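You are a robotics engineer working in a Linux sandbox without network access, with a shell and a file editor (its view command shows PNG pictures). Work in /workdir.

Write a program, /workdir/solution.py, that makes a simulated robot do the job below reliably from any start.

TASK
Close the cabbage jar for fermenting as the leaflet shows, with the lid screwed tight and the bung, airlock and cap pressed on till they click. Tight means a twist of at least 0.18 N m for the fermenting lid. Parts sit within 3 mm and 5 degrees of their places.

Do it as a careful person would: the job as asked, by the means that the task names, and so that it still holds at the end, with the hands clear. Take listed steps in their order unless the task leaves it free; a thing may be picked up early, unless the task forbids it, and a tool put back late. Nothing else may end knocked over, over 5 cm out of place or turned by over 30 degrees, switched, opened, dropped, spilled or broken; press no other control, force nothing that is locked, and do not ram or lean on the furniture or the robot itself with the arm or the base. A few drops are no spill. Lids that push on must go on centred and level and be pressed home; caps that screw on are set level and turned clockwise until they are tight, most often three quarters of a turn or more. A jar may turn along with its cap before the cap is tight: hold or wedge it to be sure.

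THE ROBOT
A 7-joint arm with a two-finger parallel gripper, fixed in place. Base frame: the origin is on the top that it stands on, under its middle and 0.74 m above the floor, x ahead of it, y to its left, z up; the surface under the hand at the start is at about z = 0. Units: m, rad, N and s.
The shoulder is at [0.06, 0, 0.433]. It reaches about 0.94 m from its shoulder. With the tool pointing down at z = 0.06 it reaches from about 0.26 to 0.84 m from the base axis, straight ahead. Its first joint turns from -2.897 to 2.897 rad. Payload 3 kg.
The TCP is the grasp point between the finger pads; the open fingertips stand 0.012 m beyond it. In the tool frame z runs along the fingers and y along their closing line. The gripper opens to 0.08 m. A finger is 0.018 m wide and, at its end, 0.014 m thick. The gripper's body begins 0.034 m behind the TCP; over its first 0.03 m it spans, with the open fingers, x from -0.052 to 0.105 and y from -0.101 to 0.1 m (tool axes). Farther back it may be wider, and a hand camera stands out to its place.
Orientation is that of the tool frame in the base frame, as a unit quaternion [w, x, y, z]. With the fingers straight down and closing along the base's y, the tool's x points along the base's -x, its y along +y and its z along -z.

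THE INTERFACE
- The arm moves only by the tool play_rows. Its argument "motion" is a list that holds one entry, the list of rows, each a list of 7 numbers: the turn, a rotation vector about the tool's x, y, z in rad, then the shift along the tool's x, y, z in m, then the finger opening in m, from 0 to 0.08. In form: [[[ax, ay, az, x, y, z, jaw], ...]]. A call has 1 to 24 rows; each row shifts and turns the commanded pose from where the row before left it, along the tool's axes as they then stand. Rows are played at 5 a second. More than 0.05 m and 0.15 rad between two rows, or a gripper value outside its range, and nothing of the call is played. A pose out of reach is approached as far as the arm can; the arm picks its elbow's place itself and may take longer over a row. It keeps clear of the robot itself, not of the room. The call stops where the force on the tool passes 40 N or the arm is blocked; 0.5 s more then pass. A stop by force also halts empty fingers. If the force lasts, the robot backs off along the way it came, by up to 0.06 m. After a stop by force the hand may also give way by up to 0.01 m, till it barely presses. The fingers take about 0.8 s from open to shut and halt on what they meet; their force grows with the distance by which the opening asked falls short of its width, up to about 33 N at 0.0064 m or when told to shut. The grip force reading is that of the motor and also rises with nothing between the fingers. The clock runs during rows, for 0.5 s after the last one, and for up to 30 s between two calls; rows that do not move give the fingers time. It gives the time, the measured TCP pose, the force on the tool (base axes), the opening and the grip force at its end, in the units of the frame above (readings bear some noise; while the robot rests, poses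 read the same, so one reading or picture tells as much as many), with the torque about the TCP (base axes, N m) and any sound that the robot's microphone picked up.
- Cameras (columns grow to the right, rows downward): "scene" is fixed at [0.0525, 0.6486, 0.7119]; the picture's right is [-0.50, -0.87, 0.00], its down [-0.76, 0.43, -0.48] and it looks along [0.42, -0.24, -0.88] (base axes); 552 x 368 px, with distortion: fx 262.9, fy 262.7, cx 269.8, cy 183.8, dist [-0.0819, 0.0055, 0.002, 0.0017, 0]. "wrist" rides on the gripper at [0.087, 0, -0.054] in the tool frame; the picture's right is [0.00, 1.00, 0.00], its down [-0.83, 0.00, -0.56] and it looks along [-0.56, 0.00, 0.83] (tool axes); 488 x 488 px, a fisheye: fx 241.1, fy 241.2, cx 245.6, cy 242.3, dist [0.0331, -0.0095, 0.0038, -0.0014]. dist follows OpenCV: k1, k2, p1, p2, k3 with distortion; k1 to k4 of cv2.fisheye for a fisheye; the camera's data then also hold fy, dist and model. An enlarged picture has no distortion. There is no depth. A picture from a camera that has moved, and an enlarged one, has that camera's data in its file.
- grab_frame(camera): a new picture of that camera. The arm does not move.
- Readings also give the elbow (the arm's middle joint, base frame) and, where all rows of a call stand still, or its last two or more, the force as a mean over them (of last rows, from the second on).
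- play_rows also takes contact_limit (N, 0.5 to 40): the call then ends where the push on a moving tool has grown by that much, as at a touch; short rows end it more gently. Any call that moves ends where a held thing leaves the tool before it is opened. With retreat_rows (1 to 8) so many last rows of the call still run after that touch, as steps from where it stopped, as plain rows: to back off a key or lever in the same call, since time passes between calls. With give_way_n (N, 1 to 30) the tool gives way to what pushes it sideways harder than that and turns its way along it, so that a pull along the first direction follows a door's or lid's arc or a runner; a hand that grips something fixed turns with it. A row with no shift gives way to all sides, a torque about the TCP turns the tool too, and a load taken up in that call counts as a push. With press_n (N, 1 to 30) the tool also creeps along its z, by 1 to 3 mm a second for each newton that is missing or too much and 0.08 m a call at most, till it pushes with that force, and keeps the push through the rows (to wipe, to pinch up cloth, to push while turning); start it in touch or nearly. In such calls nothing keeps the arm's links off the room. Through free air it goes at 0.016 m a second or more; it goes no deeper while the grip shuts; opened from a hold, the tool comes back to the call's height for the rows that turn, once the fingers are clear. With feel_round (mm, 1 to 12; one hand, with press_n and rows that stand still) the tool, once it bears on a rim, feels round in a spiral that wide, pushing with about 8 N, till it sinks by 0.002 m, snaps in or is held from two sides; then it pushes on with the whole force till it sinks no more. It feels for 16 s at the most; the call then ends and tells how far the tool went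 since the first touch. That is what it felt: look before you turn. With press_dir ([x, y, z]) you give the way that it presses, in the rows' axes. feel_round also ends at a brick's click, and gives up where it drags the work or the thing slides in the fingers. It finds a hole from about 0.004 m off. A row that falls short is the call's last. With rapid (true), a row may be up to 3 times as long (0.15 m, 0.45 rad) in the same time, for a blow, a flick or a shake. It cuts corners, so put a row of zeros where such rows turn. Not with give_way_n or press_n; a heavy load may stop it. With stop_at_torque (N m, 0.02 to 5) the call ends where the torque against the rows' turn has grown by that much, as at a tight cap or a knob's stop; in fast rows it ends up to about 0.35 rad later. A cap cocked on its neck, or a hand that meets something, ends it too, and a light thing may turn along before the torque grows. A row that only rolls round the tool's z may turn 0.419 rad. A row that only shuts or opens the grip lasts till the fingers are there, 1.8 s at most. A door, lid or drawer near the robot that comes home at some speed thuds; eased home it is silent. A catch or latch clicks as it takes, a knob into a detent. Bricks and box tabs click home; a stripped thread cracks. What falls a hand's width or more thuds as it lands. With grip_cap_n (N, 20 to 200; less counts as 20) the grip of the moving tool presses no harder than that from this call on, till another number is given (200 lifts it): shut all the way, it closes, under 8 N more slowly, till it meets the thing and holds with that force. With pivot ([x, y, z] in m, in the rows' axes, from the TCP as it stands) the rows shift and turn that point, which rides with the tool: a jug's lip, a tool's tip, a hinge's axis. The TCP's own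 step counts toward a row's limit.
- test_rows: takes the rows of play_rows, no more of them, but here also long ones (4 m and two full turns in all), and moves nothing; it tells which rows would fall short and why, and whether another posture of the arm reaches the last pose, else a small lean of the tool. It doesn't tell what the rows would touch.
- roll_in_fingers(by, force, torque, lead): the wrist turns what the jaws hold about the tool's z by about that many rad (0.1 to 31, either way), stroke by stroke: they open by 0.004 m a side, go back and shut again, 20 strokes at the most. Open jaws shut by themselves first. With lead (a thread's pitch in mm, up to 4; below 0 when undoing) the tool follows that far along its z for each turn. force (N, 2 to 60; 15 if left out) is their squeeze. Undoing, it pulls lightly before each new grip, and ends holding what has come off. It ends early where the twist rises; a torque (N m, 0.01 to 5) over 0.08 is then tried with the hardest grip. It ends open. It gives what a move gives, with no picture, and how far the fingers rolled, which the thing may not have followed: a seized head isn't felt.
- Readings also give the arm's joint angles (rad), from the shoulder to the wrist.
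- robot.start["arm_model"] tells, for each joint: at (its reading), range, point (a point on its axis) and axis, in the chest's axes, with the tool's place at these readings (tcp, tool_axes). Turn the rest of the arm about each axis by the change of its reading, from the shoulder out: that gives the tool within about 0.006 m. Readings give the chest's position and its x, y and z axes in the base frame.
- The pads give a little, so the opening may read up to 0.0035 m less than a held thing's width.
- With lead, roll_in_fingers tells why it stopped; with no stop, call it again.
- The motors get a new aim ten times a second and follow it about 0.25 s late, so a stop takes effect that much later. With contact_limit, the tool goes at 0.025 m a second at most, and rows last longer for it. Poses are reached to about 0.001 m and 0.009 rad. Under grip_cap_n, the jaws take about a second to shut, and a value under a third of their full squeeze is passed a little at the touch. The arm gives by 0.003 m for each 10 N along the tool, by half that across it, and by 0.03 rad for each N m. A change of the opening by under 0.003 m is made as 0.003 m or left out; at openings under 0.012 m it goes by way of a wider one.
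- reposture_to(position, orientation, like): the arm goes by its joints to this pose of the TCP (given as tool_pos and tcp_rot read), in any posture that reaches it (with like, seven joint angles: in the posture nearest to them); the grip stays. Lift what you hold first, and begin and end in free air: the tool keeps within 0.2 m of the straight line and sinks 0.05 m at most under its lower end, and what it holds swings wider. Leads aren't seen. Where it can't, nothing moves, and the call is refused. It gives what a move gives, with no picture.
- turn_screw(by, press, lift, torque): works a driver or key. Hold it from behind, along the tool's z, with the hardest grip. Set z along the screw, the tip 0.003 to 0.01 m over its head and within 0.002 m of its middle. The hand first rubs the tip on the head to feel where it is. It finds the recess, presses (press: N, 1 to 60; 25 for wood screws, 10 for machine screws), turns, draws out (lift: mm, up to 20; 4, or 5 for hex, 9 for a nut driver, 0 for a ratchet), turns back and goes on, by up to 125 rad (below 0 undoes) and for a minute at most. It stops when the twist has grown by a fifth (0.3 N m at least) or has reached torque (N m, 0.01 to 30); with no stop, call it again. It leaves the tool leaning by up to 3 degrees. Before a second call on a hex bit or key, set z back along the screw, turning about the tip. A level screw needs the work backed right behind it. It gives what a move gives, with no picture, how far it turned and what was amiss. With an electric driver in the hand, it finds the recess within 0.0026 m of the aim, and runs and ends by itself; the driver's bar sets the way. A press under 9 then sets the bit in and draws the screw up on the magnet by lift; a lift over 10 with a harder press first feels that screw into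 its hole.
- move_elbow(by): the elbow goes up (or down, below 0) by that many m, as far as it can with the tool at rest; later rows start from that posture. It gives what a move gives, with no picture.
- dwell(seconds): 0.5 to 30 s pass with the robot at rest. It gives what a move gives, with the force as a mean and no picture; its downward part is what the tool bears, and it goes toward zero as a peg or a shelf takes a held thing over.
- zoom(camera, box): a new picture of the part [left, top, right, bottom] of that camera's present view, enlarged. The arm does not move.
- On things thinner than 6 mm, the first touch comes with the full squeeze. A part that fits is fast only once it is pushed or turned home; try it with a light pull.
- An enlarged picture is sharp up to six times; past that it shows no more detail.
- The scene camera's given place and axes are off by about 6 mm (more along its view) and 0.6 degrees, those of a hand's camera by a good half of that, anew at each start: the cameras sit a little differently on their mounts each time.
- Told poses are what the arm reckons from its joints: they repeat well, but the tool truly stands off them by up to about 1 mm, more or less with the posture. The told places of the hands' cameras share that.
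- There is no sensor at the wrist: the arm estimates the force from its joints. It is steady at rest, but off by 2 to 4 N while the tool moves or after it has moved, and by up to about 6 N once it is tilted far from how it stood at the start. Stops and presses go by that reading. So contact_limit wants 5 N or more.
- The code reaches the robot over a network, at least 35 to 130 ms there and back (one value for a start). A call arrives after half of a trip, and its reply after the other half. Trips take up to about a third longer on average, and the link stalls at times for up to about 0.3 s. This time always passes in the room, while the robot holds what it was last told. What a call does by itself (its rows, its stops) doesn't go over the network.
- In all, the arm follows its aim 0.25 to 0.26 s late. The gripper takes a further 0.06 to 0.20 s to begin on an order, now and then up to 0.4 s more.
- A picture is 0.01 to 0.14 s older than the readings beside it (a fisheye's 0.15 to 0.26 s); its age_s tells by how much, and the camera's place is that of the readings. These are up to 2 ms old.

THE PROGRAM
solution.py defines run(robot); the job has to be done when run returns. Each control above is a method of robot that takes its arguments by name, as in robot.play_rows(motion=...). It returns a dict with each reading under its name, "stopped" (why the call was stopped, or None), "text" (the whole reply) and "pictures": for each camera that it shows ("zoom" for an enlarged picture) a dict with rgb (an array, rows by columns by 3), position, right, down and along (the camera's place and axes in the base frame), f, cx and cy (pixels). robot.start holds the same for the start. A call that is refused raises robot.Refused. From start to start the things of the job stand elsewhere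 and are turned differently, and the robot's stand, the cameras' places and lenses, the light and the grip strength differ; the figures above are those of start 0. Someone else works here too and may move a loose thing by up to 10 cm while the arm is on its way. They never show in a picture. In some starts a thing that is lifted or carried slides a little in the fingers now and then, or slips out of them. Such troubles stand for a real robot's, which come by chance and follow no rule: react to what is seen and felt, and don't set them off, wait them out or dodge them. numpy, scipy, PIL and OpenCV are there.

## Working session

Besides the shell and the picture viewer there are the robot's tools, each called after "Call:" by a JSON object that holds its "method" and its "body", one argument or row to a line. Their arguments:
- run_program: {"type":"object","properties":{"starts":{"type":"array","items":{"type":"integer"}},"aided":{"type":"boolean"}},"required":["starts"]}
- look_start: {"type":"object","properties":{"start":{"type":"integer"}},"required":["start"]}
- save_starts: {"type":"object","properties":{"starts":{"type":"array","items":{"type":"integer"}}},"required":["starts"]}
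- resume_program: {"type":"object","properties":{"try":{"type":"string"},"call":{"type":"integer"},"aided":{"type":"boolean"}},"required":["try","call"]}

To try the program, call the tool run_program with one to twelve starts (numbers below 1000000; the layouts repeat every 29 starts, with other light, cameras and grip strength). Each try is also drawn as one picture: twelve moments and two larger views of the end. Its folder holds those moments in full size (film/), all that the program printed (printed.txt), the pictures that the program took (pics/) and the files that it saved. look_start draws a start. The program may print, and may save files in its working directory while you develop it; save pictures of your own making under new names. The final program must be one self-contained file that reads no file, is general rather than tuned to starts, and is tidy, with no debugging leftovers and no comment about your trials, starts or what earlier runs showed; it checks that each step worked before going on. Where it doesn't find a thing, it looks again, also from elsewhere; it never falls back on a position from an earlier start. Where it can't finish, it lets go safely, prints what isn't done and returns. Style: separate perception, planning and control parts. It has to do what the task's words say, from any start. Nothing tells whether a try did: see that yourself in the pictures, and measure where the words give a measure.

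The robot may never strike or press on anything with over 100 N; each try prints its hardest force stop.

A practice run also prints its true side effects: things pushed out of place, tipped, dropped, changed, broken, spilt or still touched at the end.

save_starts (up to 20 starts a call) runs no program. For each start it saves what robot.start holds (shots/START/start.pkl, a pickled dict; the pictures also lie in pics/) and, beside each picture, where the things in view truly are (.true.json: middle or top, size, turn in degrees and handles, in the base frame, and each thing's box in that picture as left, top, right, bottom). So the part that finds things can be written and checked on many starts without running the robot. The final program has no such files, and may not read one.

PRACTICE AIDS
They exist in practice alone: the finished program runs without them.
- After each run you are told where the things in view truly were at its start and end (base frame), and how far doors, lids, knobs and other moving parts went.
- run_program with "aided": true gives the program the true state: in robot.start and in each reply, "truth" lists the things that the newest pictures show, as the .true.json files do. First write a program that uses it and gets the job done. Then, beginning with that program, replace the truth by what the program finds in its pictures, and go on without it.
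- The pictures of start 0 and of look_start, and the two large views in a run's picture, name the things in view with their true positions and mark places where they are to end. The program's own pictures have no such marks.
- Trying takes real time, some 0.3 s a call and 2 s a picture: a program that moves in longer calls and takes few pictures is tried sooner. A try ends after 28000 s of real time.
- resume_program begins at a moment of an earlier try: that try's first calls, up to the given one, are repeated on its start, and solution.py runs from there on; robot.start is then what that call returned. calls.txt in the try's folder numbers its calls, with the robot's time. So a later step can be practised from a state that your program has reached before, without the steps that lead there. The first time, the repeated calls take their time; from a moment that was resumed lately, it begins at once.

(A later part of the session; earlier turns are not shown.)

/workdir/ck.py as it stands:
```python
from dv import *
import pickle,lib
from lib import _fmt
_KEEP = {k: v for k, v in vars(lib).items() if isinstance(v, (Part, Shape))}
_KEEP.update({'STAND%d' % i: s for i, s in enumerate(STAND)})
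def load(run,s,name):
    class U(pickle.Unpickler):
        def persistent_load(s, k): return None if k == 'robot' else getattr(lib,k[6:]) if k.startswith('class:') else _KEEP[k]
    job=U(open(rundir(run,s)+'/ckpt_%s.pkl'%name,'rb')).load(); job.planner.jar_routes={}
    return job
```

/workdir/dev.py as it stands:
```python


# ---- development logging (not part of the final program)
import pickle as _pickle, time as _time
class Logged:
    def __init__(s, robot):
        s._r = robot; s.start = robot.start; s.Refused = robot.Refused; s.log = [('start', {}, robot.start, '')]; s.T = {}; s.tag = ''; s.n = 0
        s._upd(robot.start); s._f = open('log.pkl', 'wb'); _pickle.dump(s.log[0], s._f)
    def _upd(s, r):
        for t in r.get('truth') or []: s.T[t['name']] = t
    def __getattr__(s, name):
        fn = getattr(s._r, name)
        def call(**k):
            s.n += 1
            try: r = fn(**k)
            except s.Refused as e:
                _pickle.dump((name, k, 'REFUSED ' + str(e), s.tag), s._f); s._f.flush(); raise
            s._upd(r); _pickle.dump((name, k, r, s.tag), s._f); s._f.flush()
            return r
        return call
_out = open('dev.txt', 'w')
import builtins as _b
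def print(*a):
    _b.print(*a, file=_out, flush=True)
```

```bash
cd /workdir && ls && grep -n "def turning_over" -A48 src/31_plan.py
```

```text
__pycache__
body.py
build.sh
ck.py
collect.py
colstat.py
data.py
dev.py
dev.txt
devnote.py
devrun.py
dv.py
e1.py
e2.py
e3.py
e4.py
e5.py
e5b.py
e6.py
e6b.py
e7.py
e7b.py
e8.py
e8b.py
ed.py
ev.py
kin0.py
lg.py
lib0.py
meas.py
meas2.py
meas3.py
mkmeta.py
n.sh
part.sh
pics
prof.py
res.py
runs
sh.py
shots
show.py
solution.py
src
start0
stops.py
strip.py
t1.py
t10.py
t11.py
t12.py
t13.py
t14.py
t15.py
t16.py
t17.py
t18.py
t19.py
t2.py
t20.py
t21.py
t22.py
t23.py
t24.py
t25.py
t26.py
t27.py
t28.py
t29.py
t3.py
t30.py
t31.py
t32.py
t33.py
t34.py
t35.py
t36.py
t37.py
t38.py
t4.py
t40.py
t41.py
t42.py
t43.py
t44.py
t45.py
t46.py
t47.py
t48.py
t49.py
t5.py
t50.py
t51.py
t52.py
t53.py
t54.py
t55.py
t56.py
t57.py
t58.py
t59.py
t6.py
t60.py
t61.py
t62.py
t63.py
t64.py
t65.py
t66.py
t67.py
t68.py
t69.py
t7.py
t70.py
t71.py
t72.py
t73.py
t74.py
t75.py
t76.py
t77.py
t8.py
t80.py
t81.py
t9.py
tmp
tools.py
top.py
tr.py
tr2.py
tr3.py
tr4.py
x1.py
x10.py
x11.py
x12.py
x2.py
x20.py
x21.py
x22.py
x23.py
x3.py
x4.py
x5.py
x6.py
x7.py
x8.py
x9.py
xs.py
382:    def turning_over(self, part, hold, posture, opening):
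383-        """An arc of poses that turns a held part over where it is, low above the table,
384-        and the route by which the hand then leaves it. None if there is no room for that."""
385-        start, release, hand = self.kinematics.pose(posture), best_release(part, hold), hand_points(opening)
386-        laden, solids = np.r_[hand, load_points(part, hold)], self.world.obstacles(but=part) + self.world.jar()
387-        goal = Pose(start.at_height(release.height).p, hand_down(bearing(start.R[:, 0]), release.tilt))
388-        arc = [start.towards(goal, share) for share in np.linspace(0, 1, 23)[1:]]
389-        arc = [pose + Z * max(0.0, 0.012 - (pose @ laden)[:, 2].min()) for pose in arc]
390-        route = self._rises(away_from(part, goal, opening), hand)[0]
391-        path = self.kinematics.follow([arc + route.stations()], posture).get(0)
392-        if path is None or self.kinematics.overbent(path) or self._arm_gap(path, solids) < 0:
393-            return None
394-        swept = [pose @ laden for pose in arc] + [pose @ hand for pose in route.stations()]
395-        if min(clearance(points, solids) for points in swept) < 0.012 or self.world.table.doubt_reader()(goal.p):
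396-            return None
397-        return arc, replace(route, path=path[len(arc):])
398-
399-    def to_table(self, part, hold, opening):
400-        """Routes that set a held part down on bare wood, as nearly upright as can be,
401-        at a place where it can then be gripped better."""
402-        release, others = best_release(part, hold), self.world.obstacles(but=part) + self.world.jar()
403-        spots = np.array([flat(self.world.holder.p) + reach * heading(yaw)
404-                          for reach in (0.17, 0.22, 0.27, 0.32) for yaw in YAWS])
405-        room = np.minimum(self.world.table.room(spots) + 0.03, distance(others, spots + Z * 0.02))
406-        costs = 8 * abs(norm(spots - self.kinematics.foot) - 0.5) - 20 * np.minimum(room, 0.14)
407-        for spot in spots[[i for i in np.argsort(costs) if room[i] > part.radius + 0.04][:6]]:
408-            goals = [Pose(spot + Z * release.height, hand_down(yaw, release.tilt)) for yaw in YAWS]
409-            goals = [goal + flat(spot - part.middle(goal @ hold.inverse())) for goal in goals]
410-            wishes, found = [away_from(part, goal, opening) for goal in goals], []
411-            for route in self.routes(wishes, others, (), load_points(part, hold)):
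412-                rest = settled(part, route.goal @ hold.inverse())
413-                if all(route.goal is not other.goal for other, _ in found):
414-                    found.append((route, next(self.to_part(part, rest, release.rank), None)))
415-                if is_round(rest.lean):
416-                    break
417-            found = [(route.cost + again.cost, route) for route, again in found if again]
418-            yield from (route for _, route in sorted(found, key=lambda entry: entry[0])[:3])
```

```bash
cd /workdir && cat build.sh && wc -l src/*.py && cat t81.py && cat x22.py
```

```text
#!/bin/bash
cd /workdir
if [ "$1" = final ]; then python strip.py > solution.py; else cat src/*.py dev.py devnote.py $1 devrun.py > solution.py; fi
python -c "import solution"
   118 src/00_head.py
   269 src/10_things.py
   331 src/20_see.py
   395 src/21_find.py
   133 src/30_kin.py
   418 src/31_plan.py
   183 src/40_arm.py
   500 src/50_job.py
  2347 total
from ck import *
from lib import _fmt
import builtins
job=load(88,119,'lid'); w,P=job.world,job.planner
for pose in [Pose(mm(558.6,249.9,46.4),turn(unit(np.cross(Z,[-10.2,-10.3,-55.4]))*2.886))]+[LID.resting(np.array([*xy,0]),np.pi) for xy in ((0.44,0.315),(0.5,0.35),(0.44,0.25),(0.68,0.3),(0.7,0.45),(0.25,0.25),(0.35,0.1))]:
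  w.loose[LID]=pose; t0=time.time(); builtins.print(_fmt(pose))
  R=list(itertools.islice(P.to_part(LID,pose),2))
  for r in R:
    hold=pose.inverse()@r.goal; builtins.print('  ',_fmt(r),round(r.gap,4),best_release(LID,hold).rank,turns_over(LID,hold),round(time.time()-t0))
  if R and not turns_over(LID,pose.inverse()@R[0].goal):
    hold=pose.inverse()@R[0].goal; del w.loose[LID]
    for r in itertools.islice(P.to_table(LID,hold,0.02),1): builtins.print('     down',_fmt(r),(r.goal@hold.inverse()).lean,round(time.time()-t0))

def run(robot):
    job = _load('/workdir/runs/088_start119/ckpt_lid.pkl', robot)
    job.arm.reading = robot.start; job.arm.jaw = 0.08; job.route = None
    job.planner.jar_routes = {}
    job.world.last_seen[LID] = job.world.loose.pop(LID)
    note("=====", "lid")
    _complete(job, LID)
    print("done")
```

```bash
cd /workdir && cat src/00_head.py src/10_things.py
```

```text
"""Close the cabbage jar for fermenting, in the order of the leaflet.

Sections: shared geometry, perception, planning, control, and the job itself.
Lengths are in metres unless they pass through mm(); poses are in the base frame.
"""
import bisect
import copy
import functools
import itertools
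import re
from dataclasses import dataclass, replace

import cv2
import numpy as np
from scipy import ndimage
from scipy.optimize import least_squares
from scipy.spatial.transform import Rotation

# ======================================================================================
# Shared geometry
# ======================================================================================

X, Y, Z = np.eye(3)


class Trouble(Exception):
    """A step did not work out; the message says what was seen or felt."""


class NoWay(Trouble):
    """No route was found that the arm can take, or the robot refused a call."""


def mm(*values):
    return np.squeeze(np.array(values, float)) / 1000.0


def norm(v):
    return np.linalg.norm(v, axis=-1)


def unit(v):
    return v / np.maximum(norm(v), 1e-12)[..., None]


def flat(v):
    return np.asarray(v, float) * (1, 1, 0)


def heading(angle):
    return np.stack([np.cos(angle), np.sin(angle), np.zeros_like(angle, float)], -1)


def bearing(v):
    return np.arctan2(v[..., 1], v[..., 0])


def wrap(angle):
    return (angle + np.pi) % (2 * np.pi) - np.pi


def turn(vector):
    return Rotation.from_rotvec(vector).as_matrix()


def turn_vector(matrix):
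    return Rotation.from_matrix(matrix).as_rotvec()


def hand_down(yaw, tilt=0.0):
    """Tool axes with the camera side towards yaw; a positive tilt lifts the camera."""
    x = heading(yaw)
    return np.stack([x, np.cross(-Z, x), -Z], 1) @ turn(Y * tilt)


class Pose:
    """A place and a set of axes (the columns of R)."""

    def __init__(self, p=(0, 0, 0), R=None):
        self.p = np.array(p, float)
        self.R = np.eye(3) if R is None else np.array(R, float)

    def __matmul__(self, other):
        if isinstance(other, Pose):
            return Pose(self.p + self.R @ other.p, self.R @ other.R)
        return np.asarray(other) @ self.R.T + self.p

    def __add__(self, shift):
        return Pose(self.p + shift, self.R)

    @property
    def axis(self):
        return self.R[:, 2]

    @property
    def lean(self):
        return np.arccos(np.clip(self.R[2, 2], -1, 1))

    def inverse(self):
        return Pose(-self.p @ self.R, self.R.T)

    def local(self, points):
        return (points - self.p) @ self.R

    def at_height(self, z):
        return Pose((self.p[0], self.p[1], z), self.R)

    def turned(self, vector, about=None):
        """This pose after a turn (base axes) about a point, by default its own place."""
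        about = self.p if about is None else about
        return Pose(about + turn(vector) @ (self.p - about), turn(vector) @ self.R)

    def towards(self, other, share):
        return Pose(self.p + share * (other.p - self.p),
                    self.R @ turn(share * turn_vector(self.R.T @ other.R)))

    def gap(self, other):
        return norm(other.p - self.p), norm(turn_vector(self.R.T @ other.R))


class Box:
    def __init__(self, low, high, pose=None):
        low, high = np.array(low, float), np.array(high, float)
        self.half = (high - low) / 2
        self.pose = (pose or Pose()) @ Pose((high + low) / 2)

    def moved(self, pose):
        return Box(-self.half, self.half, pose @ self.pose)

    def distance(self, points):
        excess = abs(self.pose.local(points)) - self.half
        return norm(np.maximum(excess, 0)) + np.minimum(excess.max(-1), 0)

    def hides(self, points, eye):
        """Whether the way from each point to the eye passes through this solid's box."""
        start = self.pose.local(points)
        way = self.pose.local(eye) - start + 1e-12
        a, b = (-self.half - start) / way, (self.half - start) / way
        return np.maximum(np.minimum(a, b).max(-1), 0) < np.minimum(np.maximum(a, b).min(-1), 1)

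    def skin(self, spacing):
        """Points all over the surface."""
        ticks = [np.linspace(-h, h, int(np.ceil(2 * h / spacing)) + 1) for h in self.half]
        points = np.stack(np.meshgrid(*ticks), -1).reshape(-1, 3)
        return self.pose @ points[(abs(points) >= self.half - 1e-9).any(1)]


class Tube(Box):
    """A cylinder along z, solid or with a bore."""

    def __init__(self, bottom, top, radius, bore=0.0, pose=None):
        super().__init__((-radius, -radius, bottom), (radius, radius, top), pose)
        self.radius, self.bore = radius, bore

    def moved(self, pose):
        return Tube(-self.half[2], self.half[2], self.radius, self.bore, pose @ self.pose)

    def distance(self, points):
        local = self.pose.local(points)
        r = norm(local[..., :2])
        across = np.maximum(r - self.radius, self.bore - r if self.bore else -np.inf)
        along = abs(local[..., 2]) - self.half[2]
        return (np.hypot(np.maximum(across, 0), np.maximum(along, 0))
                + np.minimum(np.maximum(across, along), 0))

    def skin(self, spacing):
        count = max(6, int(np.ceil(2 * np.pi * self.radius / spacing)))
        ring = np.concatenate([radius * heading(np.arange(count) * 2 * np.pi / count)
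                               for radius in {self.radius, self.bore} - {0}])
        heights = np.linspace(-1, 1, int(np.ceil(2 * self.half[2] / spacing)) + 1) * self.half[2]
        return self.pose @ np.concatenate([ring + z * Z for z in heights])


def distance(solids, points):
    nearest = np.full(np.shape(points)[:-1], np.inf)
    for solid in solids:
        nearest = np.minimum(nearest, solid.distance(points))
    return nearest


def circle(radius, z, centre=(0, 0)):
    """Points and tangents of a level circle, given in mm."""
    angles = np.linspace(0, 2 * np.pi, int(np.clip(2.5 * radius, 24, 72)), endpoint=False)
    return mm(*centre, z) + mm(radius) * heading(angles), heading(angles + np.pi / 2)


def segment(start, end, count):
    """Points and tangents along a straight edge, given in mm; its very ends are left out."""
    start, end = mm(start, end)
    points = start + np.linspace(0.08, 0.92, count)[:, None] * (end - start)
    return points, np.tile(unit(end - start), (count, 1))


def polygon(*corners, count):
    return [segment(a, b, count) for a, b in zip(corners, corners[1:] + corners[:1])]


def rectangle(half_x, half_y, z, x=0.0, count=16):
    return polygon(*[(x + i * half_x, j * half_y, z)
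                     for i, j in ((1, 1), (-1, 1), (-1, -1), (1, -1))], count=count)


@dataclass(eq=False)
class Shape:
    """A rigid thing: its solids, the lines that show on it, and its colour.

    The colour is a range for log(R/G), log(B/G) and log(G), each less the table top's value.
    """
    solids: list
    lines: list
    colour: tuple = None

    def at(self, pose):
        return [solid.moved(pose) for solid in self.solids]

    @property
    def size(self):
        return max(norm(points).max() for points, _ in self.lines)

    def narrowed(self, scale):
        """This round shape with all its radii scaled."""
        return Shape([Tube(-s.half[2], s.half[2], scale * s.radius, scale * s.bore, s.pose) for s in self.solids],
                     [(points * (scale, scale, 1), tangents) for points, tangents in self.lines], self.colour)


def turned_shape(sections, rims, colour):
    """A round thing from sections (bottom, top, radius, bore) and rims (radius, z), in mm."""
    return Shape([Tube(*mm(*section)) for section in sections],
                 [circle(*rim) for rim in rims], colour)


WOOD = ((-0.10, 0.10), (-0.20, 0.16), (-1.0, 0.7))
KRAUT = ((-0.42, -0.15), (-0.15, 0.22), (-0.4, 0.8))
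SHADOW = ((-0.3, 0.5), (-0.4, 0.6), (-4.0, -0.85))

HOLDER = Shape(
    [Box(mm(-70, -70, 0), mm(70, 70, 30))],
    rectangle(70.2, 70.2, 30.3)
    + [circle(5.4, 31.5, centre) for centre in itertools.product((-59.4, 59.4), repeat=2)],
    ((-0.12, 0.35), (0.05, 0.5), (-2.2, -0.45)))
GLASS = Shape([Box(mm(-47, -47, 10), mm(47, 47, 118)), Tube(*mm(118, 148, 43, 36.5))], [])
NECK = turned_shape([(140, 148, 39.6, 36.7)], [(39.6, 148), (36.7, 148)], None)
BLOCK = Shape(
    [Box(mm(-65, -30, 0), mm(65, 30, 22))],
    rectangle(65, 30, 22) + rectangle(7.5, 7.5, 22, -35, 5) + rectangle(5, 5, 22, 35, 5))
LEAFLET = Shape(
    [Box(mm(-210, 0, 0), mm(210, 2, 282), Pose(R=turn(Z * side)) @ Pose(mm(0, -96.5, 0), turn(-X * 0.349)))
     for side in (0, np.pi)],
    polygon((-210, -96.5, 0), (210, -96.5, 0), (210, 0, 265), (-210, 0, 265), count=24),
    ((-0.30, -0.10), (0.18, 0.48), (-0.9, 0.7)))
WALL = Shape([Box((0, -2, 0), (0.5, 2, 2))], [])
BOWL = turned_shape([(0, 40, 90), (40, 85, 115), (85, 126, 133)], [(129, 125)],
                    ((-0.30, -0.14), (0.24, 0.50), (-1.4, 1.0)))
CABBAGE = turned_shape([(0, 137, 80)], [(74, 68)], ((-0.47, -0.30), (-0.18, 0.16), (-0.4, 0.8)))


@dataclass(eq=False)
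class Part:
    """A part of the kit. Its frame sits in the middle of its foot, z along its axis."""
    name: str
    shape: Shape
    seat: float            # height of its foot in the closed jar
    mouth: float           # height of its foot where it first meets what it goes on
    grip: float            # how far above its foot the TCP takes it
    floor: float           # the fingertips stay higher above its foot than this
    width: float           # what the fingers close on
    squeeze: float         # opening asked for while it is held
    offset: float = 0.0    # from its axis to the place where it is gripped
    play: float = 0.003    # before it is made fast, it may stand this high above its seat
    slack: float = 0.002   # and this far off its axis
    drop: float = 0.0      # it is let go this far above its seat
    ease: float = 0.012    # and the fingers then open by this much
    skirt: float = 0.0     # thickness of the wall by which it is taken when it lies open side up
    fall: float = 0.012    # it may fall this far when it is let go on the table
    base: "Part" = None    # the part that it is centred on, if that is not the jar itself
    slant: float = 0.0     # the hand's best tilt while it puts the part on
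    twist: tuple = (0.0,)  # how far clockwise the hand should be free to turn it there, best first
    rests: tuple = ((0.0, 0.2),)  # leans at which it rests on the table, best first, each with
    #                               how far from that lean it may be let go

    @property
    def radius(self):
        return max(solid.radius for solid in self.shape.solids)

    @property
    def height(self):
        return max(solid.pose.p[2] + solid.half[2] for solid in self.shape.solids)

    def middle(self, pose):
        return pose @ (Z * self.height / 2)

    def shows_skirt(self, pose):
        return self.skirt > 0 and pose.lean > 2.2

    def thinness(self, z):
        """By what share it is thinner at this height than what the fingers should close on."""
        section = min(self.shape.solids, key=lambda solid: abs(z - solid.pose.p[2]) - solid.half[2])
        return max(0.0, 1 - 2 * section.radius / self.width)

    def foot_height(self, lean):
        """How high its foot is when it touches the table at this lean."""
        return np.max([solid.radius * np.sin(lean) - (solid.pose.p[2] + end * solid.half[2]) * np.cos(lean)
                       for solid in self.shape.solids for end in (-1, 1)], 0)

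    def resting(self, spot, lean, yaw=0.0):
        """Its pose with its middle over a spot on a level top, leaning towards yaw."""
        axes = turn(Z * yaw) @ turn(Y * lean)
        return Pose(spot - flat(axes[:, 2]) * self.height / 2 + Z * self.foot_height(lean), axes)

    def spot(self, pose):
        """The spot that it rests over."""
        return flat(self.middle(pose)) + Z * (pose.p[2] - self.foot_height(pose.lean))


ON_SIDE, ON_HEAD = np.pi / 2, np.pi

DISC = Part("follower disc", turned_shape(
    [(0, 4, 34), (4, 47, 6), (47, 49, 4)], [(34, 0), (34, 4), (4, 49)],
    ((-0.29, -0.13), (0.24, 0.48), (-0.3, 0.9))),
    *mm(95, 148, 41, 28, 12, 0), ease=0.009, rests=((0.0, 1.0), (2.149, 0.3)))
WEIGHT = Part("weight", turned_shape(
    [(0, 20, 32, 7), (20, 40, 14, 7)], [(32, 0), (32, 20), (14, 40), (7, 40)],
    ((-0.72, -0.28), (0.46, 0.80), (-1.3, 0.3))),
    *mm(99, 148, 42, 29, 28, 0), slack=0.0017, drop=0.001, ease=0.004,
    rests=((0.0, 0.5), (ON_SIDE, 0.2), (2.304, 0.2), (ON_HEAD, 0.2)))
SEAL = Part("rim seal", turned_shape(
    [(0, 11, 43, 34)], [(43, 0), (43, 11), (34, 0), (34, 11), (36.3, 0), (41.2, 0)],
    ((0.25, 1.4), (-0.35, 0.35), (-1.8, 0.3))),
    *mm(140, 148, 16, 3, 9, 0, 38.5), rests=((0.0, 0.8), (ON_SIDE, 0.1), (ON_HEAD, 0.2)))
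LID = Part("lid", turned_shape(
    [(0, 20.5, 47.5, 43.6), (20.5, 24.1, 47.5, 7.9), (24.1, 40.8, 21.8, 7.9), (40.8, 42, 21, 9.3)],
    [(47.5, 0), (45.5, 0), (7.9, 20.5), (47.5, 24.1), (7.9, 40.8)],
    ((-1.0, -0.42), (-0.05, 0.40), (-1.5, 0.3))),
    *mm(130, 151, 40.5, 27, 44, 0), play=0.0105, twist=tuple(np.radians((300, 210, 150, 90, 60))),
    skirt=0.004, fall=0.04, rests=((0.0, 1.13), (ON_HEAD, 0.2), (ON_SIDE, 0.1)))
BUNG = Part("bung", turned_shape(
    [(0, 0.6, 6.4), (0.6, 9.5, 7.4), (9.5, 20, 12.5, 4.7), (20, 21.2, 12.5, 6)],
    [(7, 0.6), (12.5, 9.5), (12.5, 21.2), (4.7, 20)],
    ((-0.45, 0.02), (0.08, 0.75), (-4.0, -0.7))),
    *mm(162.6, 172, 25, 12, 25, 21.5), base=LID, twist=(-1.8, -0.9),
    rests=((0.0, 0.3), (1.065, 0.25), (ON_SIDE, 0.3), (ON_HEAD, 0.2)))
AIRLOCK = Part("airlock", turned_shape(
    [(0, 17, 4.25), (17, 20, 8), (20, 23, 11), (23, 26, 14), (26, 79, 17)],
    [(3.3, 0), (8, 17), (17, 26), (17.1, 51), (17.1, 52.1), (17, 79), (14.8, 79)],
    ((-0.48, -0.22), (0.30, 0.62), (-0.35, 0.9))),
    *mm(167, 184, 59, 30, 34, 28), base=BUNG, slant=-0.8, rests=((ON_SIDE, 0.2), (ON_HEAD, 0.2)))
BELL = Part("bell", turned_shape(
    [(0, 30.7, 11.5)], [(10.3, 0), (11.5, 0), (11.5, 28.4), (11.1, 30.7)],
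    ((-0.08, 0.4), (-3.5, -0.25), (-1.5, 0.8))),
    *mm(202, 246, 34, 20, 23, 17), slack=0.003, drop=0.024, base=AIRLOCK,
    rests=((0.0, 0.35), (ON_SIDE, 0.5), (ON_HEAD, 0.2)))
CAP = Part("cap", turned_shape(
    [(0, 14.7, 20)], [(18.5, 0), (20, 0), (20, 11.5), (19.6, 14.7)],
    ((-1.3, -0.38), (0.74, 1.5), (-1.5, 0.4))),
    *mm(235, 246, 15, 2, 40, 33), base=AIRLOCK, rests=((0.0, 0.8), (ON_SIDE, 0.2), (ON_HEAD, 0.2)))
PARTS = (DISC, WEIGHT, SEAL, LID, BUNG, AIRLOCK, BELL, CAP)
SNAP_FITS = (BUNG, AIRLOCK, CAP)
THREAD_PITCH = 0.0045

PEDESTAL = [Box(mm(-95, -90, 100), mm(130, 90, 240)), Tube(*mm(100, 480, 75), pose=Pose(mm(60, 0, 0)))]
STAND = PEDESTAL + [Box(mm(-195, -125, 75), mm(143, 220, 100)), Tube(*mm(100, 900, 30), pose=Pose(mm(-150, 170, 0)))]
WRIST = 0.21  # behind the TCP
CAMERA = Pose(mm(86.6, 0, -53.9), turn(-Y * 0.5972) @ turn(Z * np.pi / 2))
OPEN_PADS = Shape(
    [Box(mm(-8.2, y, -5.9), mm(9.3, y + 9.2, 9)) for y in (40, -49.2)],
    [segment(np.multiply(a, (1, side, 1)), np.multiply(b, (1, side, 1)), 8) for side in (1, -1)
     for a, b in (((9.3, 42, 9), (9.3, 47.5, 9)), ((9.3, 49.2, 8), (9.3, 49.2, -5)),
                  ((9.3, 42, -5.9), (9.3, 47.5, -5.9)), ((-8.2, 41.5, -5.9), (-8.2, 47.5, -5.9)),
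                  ((7, 48, -5.9), (-8, 48, -5.9)))],
    ((-0.5, 0.3), (-0.4, 0.7), (-4.0, -0.6)))
HAND_SCREEN = [Box(mm(-32, -101, -100), mm(32, 101, -34))]  # what blocks the hand camera's view, with a margin
HAND_BODY = [Box(mm(-21, -101, -100), mm(21, 101, -34)),
             Box(mm(-27, -70, -100), mm(27, 70, -46)),
             Box(mm(-32, -36, -100), mm(32, 36, -70)),
             Box(mm(-52, -22, -100), mm(-20, 22, -45)),
             Box(mm(30, -12, -112), mm(80, 12, -66)),
             Box(mm(68, -22, -92), mm(116, 22, -40)),
             Box(mm(-24, -92, -142), mm(24, 92, -100)),
             Tube(*mm(-160, -100, 46))]


def fingers(opening):
    """The two fingers, in the tool frame; they widen towards the hand."""
    steps = ((-9, 12, 0, 14, 9), (-18, -9, 2, 22, 10), (-34, -18, 6, 33, 11))
    return [Box(mm(-half, inner, bottom), mm(half, outer, top),
                Pose(side * Y * opening / 2, turn(Z * np.pi * (side < 0))))
            for side in (1, -1) for bottom, top, inner, outer, half in steps]
```

```bash
cd /workdir && cat src/31_plan.py
```

```text
@dataclass
class Route:
    """A way down to a goal at one orientation: from top, at carrying height, by way of near."""
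    goal: Pose
    lead: np.ndarray            # from the goal to near
    opening: float              # of the fingers
    cost: float = 0.0
    twist: float = 0.0          # the hand can turn this far clockwise about the upright at the goal
    direct: bool = True         # a part taken this way can go on the jar without a new grip
    aside: float = 0.0          # the hand stands this far off the part; the fingers slide it over as they shut
    gap: float = 0.0            # between the hand at the goal and the nearest obstacle
    rise: np.ndarray = None     # from near to top
    path: np.ndarray = None     # the joint angles at each of the stations

    @property
    def near(self):
        return self.goal + self.lead

    def stations(self):
        """Poses along the way, from the far end of the twist up to the top."""
        angles = np.linspace(self.twist, 0, 1 + int(2.2 * abs(self.twist)))[:-1]
        return ([self.goal.turned(-Z * angle) for angle in angles]
                + [self.goal + self.lead * share for share in (0, 0.33, 0.67, 1)]
                + [self.near + self.rise * share for share in (0.15, 0.3, 0.5, 0.75, 1)])


@functools.lru_cache
def hand_points(opening):
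    return np.concatenate([solid.skin(0.012) for solid in HAND_BODY]
                          + [solid.skin(0.005) for solid in fingers(opening)])


def load_points(part, hold):
    """Points on a held part, in the tool frame; hold is the tool's pose in the part's frame."""
    return hold.local(np.concatenate([solid.skin(0.008) for solid in part.shape.solids]))


def clearance(points, solids):
    """The least distance from some points to some solids, counted up to 0.05."""
    middle = (points.min(0) + points.max(0)) / 2
    reach = norm(points - middle).max() + 0.05
    return min([0.05] + [solid.distance(points).min() for solid in solids if solid.distance(middle) < reach])


def sieve(routes, solids, most=4000):
    """Drops the routes at whose goal the hand plainly lies in a solid, and thins out the rest if they are many."""
    places = np.reshape([route.goal.p for route in routes], (-1, 3))
    axes = np.reshape([route.goal.R for route in routes], (-1, 3, 3))
    alive = np.arange(len(routes))
    for point in np.concatenate([solid.skin(0.035) for solid in HAND_BODY]):
        alive = alive[distance(solids, places[alive] + axes[alive] @ point) > 0]
    return [routes[i] for i in alive[::1 + len(alive) // most]]


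def slant_of(hold):
    """The tilt of the hand on a part that stands upright; positive with the camera lifted."""
    return np.arctan2(hold.R[2, 0], -hold.R[2, 2])


def fingertip_drop(tilt):
    return 0.012 * np.cos(tilt) + 0.009 * abs(np.sin(tilt))


def hand_drop(tilt):
    """How far below the TCP the lowest point of the tilted hand is."""
    x, _, z = hand_points(0.08).T
    return (np.multiply.outer(np.cos(tilt), z) - np.multiply.outer(np.sin(tilt), x)).max(-1)


YAWS = np.arange(24) * np.pi / 12
TILTS = (0.0, 0.1, -0.1, 0.2, -0.2, 0.3, -0.3, 0.4, -0.4, 0.52, -0.52, 0.7, -0.7, 0.85, 1.0)
RELEASE_TILTS = np.arange(-0.7, 1.49, 0.02)
# The lowest heights of the TCP at which both hand and wrist stay off the table.
RELEASE_HEIGHTS = np.maximum(hand_drop(RELEASE_TILTS) + 0.003, 0.072 - WRIST * np.cos(RELEASE_TILTS))


def grip_height(part, tilt):
    """How far above the foot of an upright part the TCP takes it."""
    return max(part.grip, part.floor + fingertip_drop(tilt) + 0.001)


@functools.lru_cache
def standing_grips(part):
    """Grips on an upright part: the tool's pose in the part's frame, the opening on the way, and a cost."""
    return [(Pose(R=turn(Z * yaw)) @ Pose((0, offset, grip_height(part, tilt)), hand_down(0.0, tilt)),
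             part.width + 0.016, 0.8 * abs(tilt))
            for yaw, tilt, offset in itertools.product(YAWS, TILTS, {part.offset, -part.offset})]


@functools.lru_cache
def skirt_grips(part):
    """The same for a part that lies open side up: one finger goes in, and the hand leans along the wall."""
    return [(Pose(0.002 * Z, turn(Z * yaw) @ turn(Y * np.pi))
             @ Pose(side * Y * (part.radius - part.skirt / 2), hand_down(0.0, tilt)), part.skirt + 0.016, 0.0)
            for yaw, tilt, side in itertools.product(YAWS, (-0.78, -0.7, -0.64, -0.58, -0.3, 0, 0.4), (1, -1))]


@functools.lru_cache
def any_grips(part, lean, fine=False):
    """The same for a part at any lean; best across its axis, else askew. The fine choice is for tight corners."""
    yaws = np.arange(72) * np.pi / 36 if fine else YAWS
    tilts = np.arange(-0.5, 1.35, 0.1) if fine else (-0.52, -0.43, -0.35, -0.18, 0, 0.18, 0.35, 0.6, 0.7, 0.8, 0.9, 1)
    pose, grips = part.resting(np.zeros(3), lean), []
    skin = pose @ np.concatenate([solid.skin(0.002) for solid in part.shape.solids])
    heights = (part.grip, 0.67 * part.height, 0.5 * part.height, 0.15 * part.height)
    shifts = (0, 0.004, -0.004) if fine else (0,)
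    for yaw, tilt, along, shift, offset in itertools.product(yaws, tilts, heights, shifts, {part.offset, -part.offset}):
        skew = abs(np.sin(yaw) * np.sin(lean))
        if skew > 0.1 and (tilt > 0.65 or along == part.grip) and not fine:
            continue
        tool = Pose(pose @ (Z * along) + shift * heading(yaw), hand_down(yaw, tilt)) @ Pose(Y * offset)
        lowest = hand_drop(tilt) + 0.0035 + 0.021 * (part is AIRLOCK and skew > 0.9)
        tool = tool.at_height(max(tool.p[2], lowest))
        x, y, z = tool.local(skin).T
        between = y[(abs(x) < 0.01) & (z < 0.013) & (abs(y) < 0.05)]
        on_pads = y[(abs(x) < 0.008) & (abs(z) < 0.007) & (abs(y) < 0.05)]
        if len(on_pads) and 0.9 * part.width < np.ptp(between) < min(0.071, np.ptp(on_pads) / 0.85 + 0.001):
            cost = 0.4 * abs(tilt) + 2.5 * skew ** 2 + 20 * abs(along - 0.65 * part.height) + 80 * abs(shift)
            grips.append((pose.inverse() @ tool @ Pose(Y * (between.min() + between.max()) / 2),
                          round(min(np.ptp(between) + 0.015, 0.08), 3), cost + 4 * part.thinness(along)))
    return grips


@dataclass
class Release:
    """How a held part is let go on the table."""
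    rank: int       # of the rest that it then takes, among the part's rests
    risk: float     # 0 if it is set right into that rest, 1 if it only just falls into it
    tilt: float     # of the hand
    height: float   # of the TCP


def best_release(part, hold):
    """The release that brings a held part into the best rest that the tilt of the hand allows."""
    up = np.stack([np.sin(RELEASE_TILTS), 0 * RELEASE_TILTS, -np.cos(RELEASE_TILTS)], 1)
    held = hold.inverse()
    leans = np.arccos(np.clip(up @ held.axis, -1, 1))
    touching = part.foot_height(leans) - up @ held.p
    heights = np.maximum(touching, RELEASE_HEIGHTS)
    for rank, (lean, tolerance) in enumerate(part.rests):
        risks = (abs(leans - lean) / tolerance) ** 2 + ((heights - touching) / part.fall) ** 2
        i = (risks + 0.01 * abs(RELEASE_TILTS)).argmin()
        if risks[i] < 1 or rank == len(part.rests) - 1:
            return Release(rank, risks[i], RELEASE_TILTS[i], heights[i])


def turns_over(part, hold):
    """Whether this is a grip on the skirt by which an upturned part can be tipped on to its foot."""
    return part.shows_skirt(Pose(R=hold.R @ hand_down(0.0))) and best_release(part, hold).rank == 0


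def away_from(part, goal, opening):
    """The route by which the hand leaves a part on the table; it lets the part tip over past the fingertips."""
    return Route(goal, 0.015 * Z - max(0.04, 1.7 * part.radius) * goal.axis, opening)


def settled(part, pose):
    """The pose that a part comes to rest in when it is let go."""
    lean, _ = min(part.rests, key=lambda rest: abs(pose.lean - rest[0]) / rest[1])
    return part.resting(flat(part.middle(pose)), lean, bearing(pose.axis) * (not is_round(lean)))


class Planner:
    """Chooses how the hand gets to things without touching anything else."""

    CARRY_HEIGHT = 0.33    # clears everything on the table
    CLUTTER_HEIGHT = 0.14  # only the leaflet and the jar stand higher
    LEAST_GAP = 0.002
    SHOULDER_ROOM = 0.285  # the wrist stays this far from the shoulder
    NEW_GRIP_COST = 2.5
    ARM_SHAPES = ((0, 0), (0.7, 0), (-0.7, 0), (0, 2.4), (0, -2.4))  # swivel of the elbow, flip of the wrist

    def __init__(self, kinematics, world):
        self.kinematics, self.world = kinematics, world
        self.jar_routes = {}  # the best route to the jar for each kind of hold
        self.mishaps = []  # goals of routes on which something went wrong

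    def routes(self, wishes, avoid, graze=(), load=np.zeros((0, 3))):
        """Yields the routes among wishes that the arm can take, best first.

        Hand and load keep well clear of the solids in avoid; the hand may pass close to graze.
        """
        doubt, passed = self.world.table.doubt_reader(), []
        for route in wishes:
            points = route.goal @ hand_points(route.opening)
            if points[:, 2].min() < self.LEAST_GAP or clearance(points, graze) < self.LEAST_GAP / 2:
                continue
            route.gap = clearance(points, avoid)
            if route.gap >= self.LEAST_GAP:
                route.cost += 0.016 / (route.gap + 0.003) + 6 * doubt(points).mean()
                route.cost += sum(np.all(np.less(route.goal.gap(goal), (0.04, 0.6))) for goal in self.mishaps)
                passed += self._rises(route, np.r_[hand_points(route.opening), load])
        waiting = []
        for route in self._reachable(passed):
            while waiting and waiting[0].cost <= route.cost:
                yield waiting.pop(0)
            hand, gap = hand_points(route.opening), self._arm_gap(route.path, [*avoid, *graze])
            if gap > 0 and all(clearance(pose @ np.r_[hand, load], avoid) >= self.LEAST_GAP
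                               and clearance(pose @ hand, graze) >= self.LEAST_GAP / 2 for pose in route.stations()):
                route.cost += 200 * max(0, 0.01 - gap)
                route.cost += 60 * max(0, -self._arm_gap(self.kinematics.drifted(route.path), STAND))
                bisect.insort(waiting, route, key=lambda route: route.cost)
        yield from waiting

    def _rises(self, route, points):
        """The route with its ways up to carrying height, out or in to where the wrist is at ease."""
        lift = self.CARRY_HEIGHT - (route.near @ points)[:, 2].min()
        if lift <= 0:
            return [replace(route, rise=np.zeros(3))]
        wrist = flat(route.near.p - WRIST * route.near.axis - self.kinematics.foot)
        shift = np.clip(norm(wrist), 0.345, 0.74) - norm(wrist)
        ways = [(1, 0)] + [(1.8, 0), (2.2, 0.8), (2.2, -0.8)] * bool(shift > 0.03)
        return [replace(route, cost=route.cost + 0.2 * (stretch - 1),
                        rise=Z * lift + stretch * shift * heading(bearing(wrist) + swing)) for stretch, swing in ways]

    def _reachable(self, routes):
        """The routes that some posture can follow all the way, best first."""
        if not routes:
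            return []
        swivels, flips = np.repeat(self.ARM_SHAPES, len(routes), 0).T
        chains, found = [route.stations() for route in routes] * len(self.ARM_SHAPES), []
        seeds = self.kinematics.seeds([poses[0].p for poses in chains], [poses[0].R for poses in chains], swivels, flips)
        for i, postures in self.kinematics.follow(chains, seeds).items():
            route, path = routes[i % len(routes)], self.kinematics.facing_forward(postures)
            slack = self.kinematics.slack(path).min()
            if slack > 0.03:
                cost = route.cost + 0.06 / min(slack, 0.5) + 0.4 * abs(path[:, 2]).max()
                cost += 3 * self.kinematics.winds_up(path) + 2 * bool(flips[i])
                found.append(replace(route, cost=cost, path=path))
        return sorted(found, key=lambda route: route.cost)

    def _arm_gap(self, postures, solids):
        """How far the elbow, forearm and wrist keep from some solids, the table and the shoulder."""
        joints, axes, tcp, tool = self.kinematics.chain(postures)
        elbow, wrist, flange = joints[:, 3], joints[:, 4], joints[:, 6]
        solids = [solid for solid in solids if solid not in PEDESTAL]
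        balls = [(elbow + share * (wrist - elbow), 0.085) for share in (0.25, 0.5, 0.75, 1)]
        balls += [(joints[:, 2], 0.11), (elbow, 0.11)]
        balls += [(wrist + 0.085 * axes[:, 5] - back * axes[:, 4], 0.068) for back in (0, 0.1)]
        balls += [(flange - back * axes[:, 6], 0.055) for back in (0.06, 0.12)]
        gaps = [np.minimum(distance(solids, centres), centres[:, 2]).min() - radius for centres, radius in balls]
        return min(*gaps, norm(tcp - WRIST * tool[:, :, 2] - joints[:, 0]).min() - self.SHOULDER_ROOM)

    def _gaps(self, posture, points):
        """The room around some points of the tool, and that around the arm."""
        points, solids = self.kinematics.pose(posture) @ points, self.world.screens()
        room = min(clearance(points, solids), points[:, 2].min() - self.CLUTTER_HEIGHT)
        return np.array([room, self._arm_gap(posture, solids)])

    def _passes(self, start, end, points, needed):
        """Whether the needed gaps are kept on the way from one posture to another."""
        way = np.linspace(start, end, 3 + int(abs(end - start).max() / 0.06))
        return all((self._gaps(q, points) > needed).all() for first in range(4) for q in way[first::4])

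    def crossing(self, old, new, points):
        """The lowest stations of two routes between which the hand can swing over directly, counted from the top."""
        exits, entries = ([k for k in range(-5, 0) if self._gaps(route.path[k], points)[0] > 0.045]
                          for route in (old, new))
        pairs = sorted(itertools.product(exits, entries),
                       key=lambda pair: old.stations()[pair[0]].p[2] + new.stations()[pair[1]].p[2])
        return next(((i, k) for i, k in pairs if self._passes(old.path[i], new.path[k], points, (0.038, 0))), (-1, -1))

    def _ways(self, start, end):
        """Chains of postures from one to another: straight, over a higher or wider point, or with the arm unfolded."""
        yield start, end
        here, middle, there = (self.kinematics.pose(q) for q in np.linspace(start, end, 3))
        height, outward = max(here.p[2], there.p[2]), unit(flat(middle.p - self.kinematics.foot))
        vias = [(middle.at_height(height + lift) + outward * shift, (start + end) / 2)
                for lift, shift in ((0.04, 0), (0.04, 0.1), (0.04, -0.1), (0.14, 0.05), (0.1, 0.2))]
        for pose, seed in vias + [(here.at_height(height), start)]:
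            via, reached = self.kinematics.solve(pose.p, pose.R, seed)
            if reached[0]:
                yield start, via[0], end
        for swing in (0, 0.6, -0.6):
            yield start, self.kinematics.unfolded(start, swing), self.kinematics.unfolded(end, swing), end

    def transit(self, start, end, points):
        """Hops (pose, posture) from one posture to another that keep the arm and points of the tool clear."""
        gaps = np.min([(0.045, 0.01), self._gaps(start, points), self._gaps(end, points)], 0)
        needed = np.minimum(gaps, 0.7 * gaps) - (0, 0.015)
        for way in self._ways(start, end):
            legs = list(zip(way, way[1:]))
            if all(self._passes(*leg, points, needed) for leg in legs):
                hops = [q for a, b in legs for q in np.linspace(a, b, 2 + int(abs(b - a)[:6].max() / 1.1))[1:]]
                return [(self.kinematics.pose(q), q) for q in hops]
        return None

    def _outlooks(self, wishes):
        """Routes to poses from which to take a picture, given as (pose, cost)."""
        routes = [Route(pose, np.zeros(3), 0.08, cost) for pose, cost in wishes]
        return self.routes(routes, self.world.obstacles() + self.world.jar())

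    def over_table(self, azimuth, radius, inward=False):
        """Outlooks over a stretch of the table, looking away from the robot or back at it."""
        yaw, tilt = (azimuth + 0.5, -0.1) if inward else (azimuth + np.pi, 0.22)
        place = self.kinematics.foot + Z * 0.4
        return self._outlooks([(Pose(place + heading(azimuth) * (radius + shift), hand_down(yaw + swing, tilt)),
                                10 * abs(shift) + abs(swing))
                               for shift in (0, 0.08, -0.06) for swing in (0, -1.0)])

    def over_jar(self, side):
        """Outlooks that see the jar across a corner of its holder; side counts quarter turns."""
        away = flat(self.world.holder.p - self.kinematics.foot)
        corner = bearing(self.world.holder.R[:, 0]) + np.pi / 4
        corner += np.pi / 2 * np.round(wrap(bearing(-away) + 0.1 - corner) / (np.pi / 2))
        place = self.world.holder.p + Z * (self.CARRY_HEIGHT + 0.013)
        return self._outlooks([(Pose(place + unit(away) * shift, hand_down(corner + side * np.pi / 2)), 12 * shift)
                               for shift in np.arange(0, 0.17, 0.02)])

    def to_jar(self, part, hold):
        """Routes that bring a held part to its seat."""
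        seat = self.world.seat(part) + Z * part.drop
        lead = Z * (part.mouth + 0.016 - seat.p[2])
        for twist in part.twist:
            wishes = [Route(seat @ Pose(R=turn(Z * yaw)) @ hold, lead, part.width + part.ease, twist=twist)
                      for yaw in YAWS]
            yield from self.routes(wishes, self.world.obstacles(but=part), self.world.jar(), load_points(part, hold))

    def to_part(self, part, pose, regrips=np.inf):
        """Routes to grip a loose part, best those that let it go straight on the jar.
        Grips that would need more than the given number of new grips are left out."""
        grips = (standing_grips(part) if pose.lean < 0.7 else skirt_grips(part) if part.shows_skirt(pose)
                 else any_grips(part, round(pose.lean, 3)))
        rated = [(grip, self._hold_cost(part, grip[0])) for grip in grips]
        rated = [entry for entry in rated if entry[1] < self.NEW_GRIP_COST * (regrips + 1)]
        for route in self._to_grips(part, pose, rated):
            hold = pose.inverse() @ route.goal
            if not turns_over(part, hold) or self.turning_over(part, hold, route.path[3], route.opening):
                yield route

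    def to_cornered(self, part, pose):
        """Routes to any grip that gets a part out of a tight corner, if need be with the hand off to one side."""
        rated = [(grip, self._regrip_cost(part, grip[0])) for grip in any_grips(part, round(pose.lean, 3), fine=True)]
        yield from self._to_grips(part, pose, rated, sides=(0, 0.5, -0.5, 1, -1))

    def _to_grips(self, part, pose, rated_grips, sides=(0,)):
        avoid, graze, wishes = self.world.obstacles(but=part), part.shape.at(pose), []
        (graze if part.spot(pose)[2] > 0.12 else avoid).extend(self.world.jar())
        for ((hold, opening, cost), hold_cost), side in itertools.product(rated_grips, sides):
            aside = side * (0.088 - opening) / 2
            goal, opening = pose @ hold @ Pose(Y * aside), round(min(opening + 2 * abs(aside), 0.08), 3)
            wishes.append(Route(goal, -0.055 * goal.axis, opening, cost + hold_cost + 50 * abs(aside),
                                direct=hold_cost < self.NEW_GRIP_COST, aside=aside))
        wishes, screens = sieve(wishes, avoid), self.world.screens()
        for route in wishes:
            route.cost += 1.5 * any(solid.hides(part.middle(pose), route.near @ CAMERA.p) for solid in screens)
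        return self.routes(wishes, avoid, graze)

    @staticmethod
    def _kind(part, hold):
        return part, round(slant_of(hold), 2), *(hold.p @ hold.R * (1, 0, 1)).round(3)

    def rule_out(self, part, hold):
        """Notes that the arm found no way to the jar with this kind of hold."""
        self.jar_routes[self._kind(part, hold)] = None

    def _hold_cost(self, part, hold):
        """How awkward it is to get a part on the jar when it is held this way."""
        off_best = abs(slant_of(hold) - part.slant)
        if abs(hold.R[2, 1]) < 0.05 and off_best < (0.25 if part.slant else 0.45) and hold.p[2] > part.grip - 0.002:
            kind = self._kind(part, hold)
            if kind not in self.jar_routes:
                self.jar_routes[kind] = next(self.to_jar(part, hold), None)
            if self.jar_routes[kind]:
                return min(4 * off_best + 0.5 * self.jar_routes[kind].cost, self.NEW_GRIP_COST - 0.5)
        return self._regrip_cost(part, hold)

    def _regrip_cost(self, part, hold):
        release = best_release(part, hold)
        return self.NEW_GRIP_COST * (1 + release.rank + 0.8 * release.risk)

    def to_fitted(self, part, pose):
        """Routes to take a new grip from above on a part that stands on the jar."""
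        lead = Z * max(0.045, part.mouth + 0.016 - part.seat)
        for twist in part.twist:
            wishes = [Route(pose @ hold, lead, part.width + part.ease, 5 * cost, twist)
                      for hold, _, cost in standing_grips(part) if hold.lean > np.pi - 0.45]
            yield from self.routes(wishes, self.world.obstacles(but=part), self.world.jar())

    def turning_over(self, part, hold, posture, opening):
        """An arc of poses that turns a held part over where it is, low above the table,
        and the route by which the hand then leaves it. None if there is no room for that."""
        start, release, hand = self.kinematics.pose(posture), best_release(part, hold), hand_points(opening)
        laden, solids = np.r_[hand, load_points(part, hold)], self.world.obstacles(but=part) + self.world.jar()
        goal = Pose(start.at_height(release.height).p, hand_down(bearing(start.R[:, 0]), release.tilt))
        arc = [start.towards(goal, share) for share in np.linspace(0, 1, 23)[1:]]
        arc = [pose + Z * max(0.0, 0.012 - (pose @ laden)[:, 2].min()) for pose in arc]
        route = self._rises(away_from(part, goal, opening), hand)[0]
        path = self.kinematics.follow([arc + route.stations()], posture).get(0)
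        if path is None or self.kinematics.overbent(path) or self._arm_gap(path, solids) < 0:
            return None
        swept = [pose @ laden for pose in arc] + [pose @ hand for pose in route.stations()]
        if min(clearance(points, solids) for points in swept) < 0.012 or self.world.table.doubt_reader()(goal.p):
            return None
        return arc, replace(route, path=path[len(arc):])

    def to_table(self, part, hold, opening):
        """Routes that set a held part down on bare wood, as nearly upright as can be,
        at a place where it can then be gripped better."""
        release, others = best_release(part, hold), self.world.obstacles(but=part) + self.world.jar()
        spots = np.array([flat(self.world.holder.p) + reach * heading(yaw)
                          for reach in (0.17, 0.22, 0.27, 0.32) for yaw in YAWS])
        room = np.minimum(self.world.table.room(spots) + 0.03, distance(others, spots + Z * 0.02))
        costs = 8 * abs(norm(spots - self.kinematics.foot) - 0.5) - 20 * np.minimum(room, 0.14)
        for spot in spots[[i for i in np.argsort(costs) if room[i] > part.radius + 0.04][:6]]:
            goals = [Pose(spot + Z * release.height, hand_down(yaw, release.tilt)) for yaw in YAWS]
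            goals = [goal + flat(spot - part.middle(goal @ hold.inverse())) for goal in goals]
            wishes, found = [away_from(part, goal, opening) for goal in goals], []
            for route in self.routes(wishes, others, (), load_points(part, hold)):
                rest = settled(part, route.goal @ hold.inverse())
                if all(route.goal is not other.goal for other, _ in found):
                    found.append((route, next(self.to_part(part, rest, release.rank), None)))
                if is_round(rest.lean):
                    break
            found = [(route.cost + again.cost, route) for route, again in found if again]
            yield from (route for _, route in sorted(found, key=lambda entry: entry[0])[:3])
```

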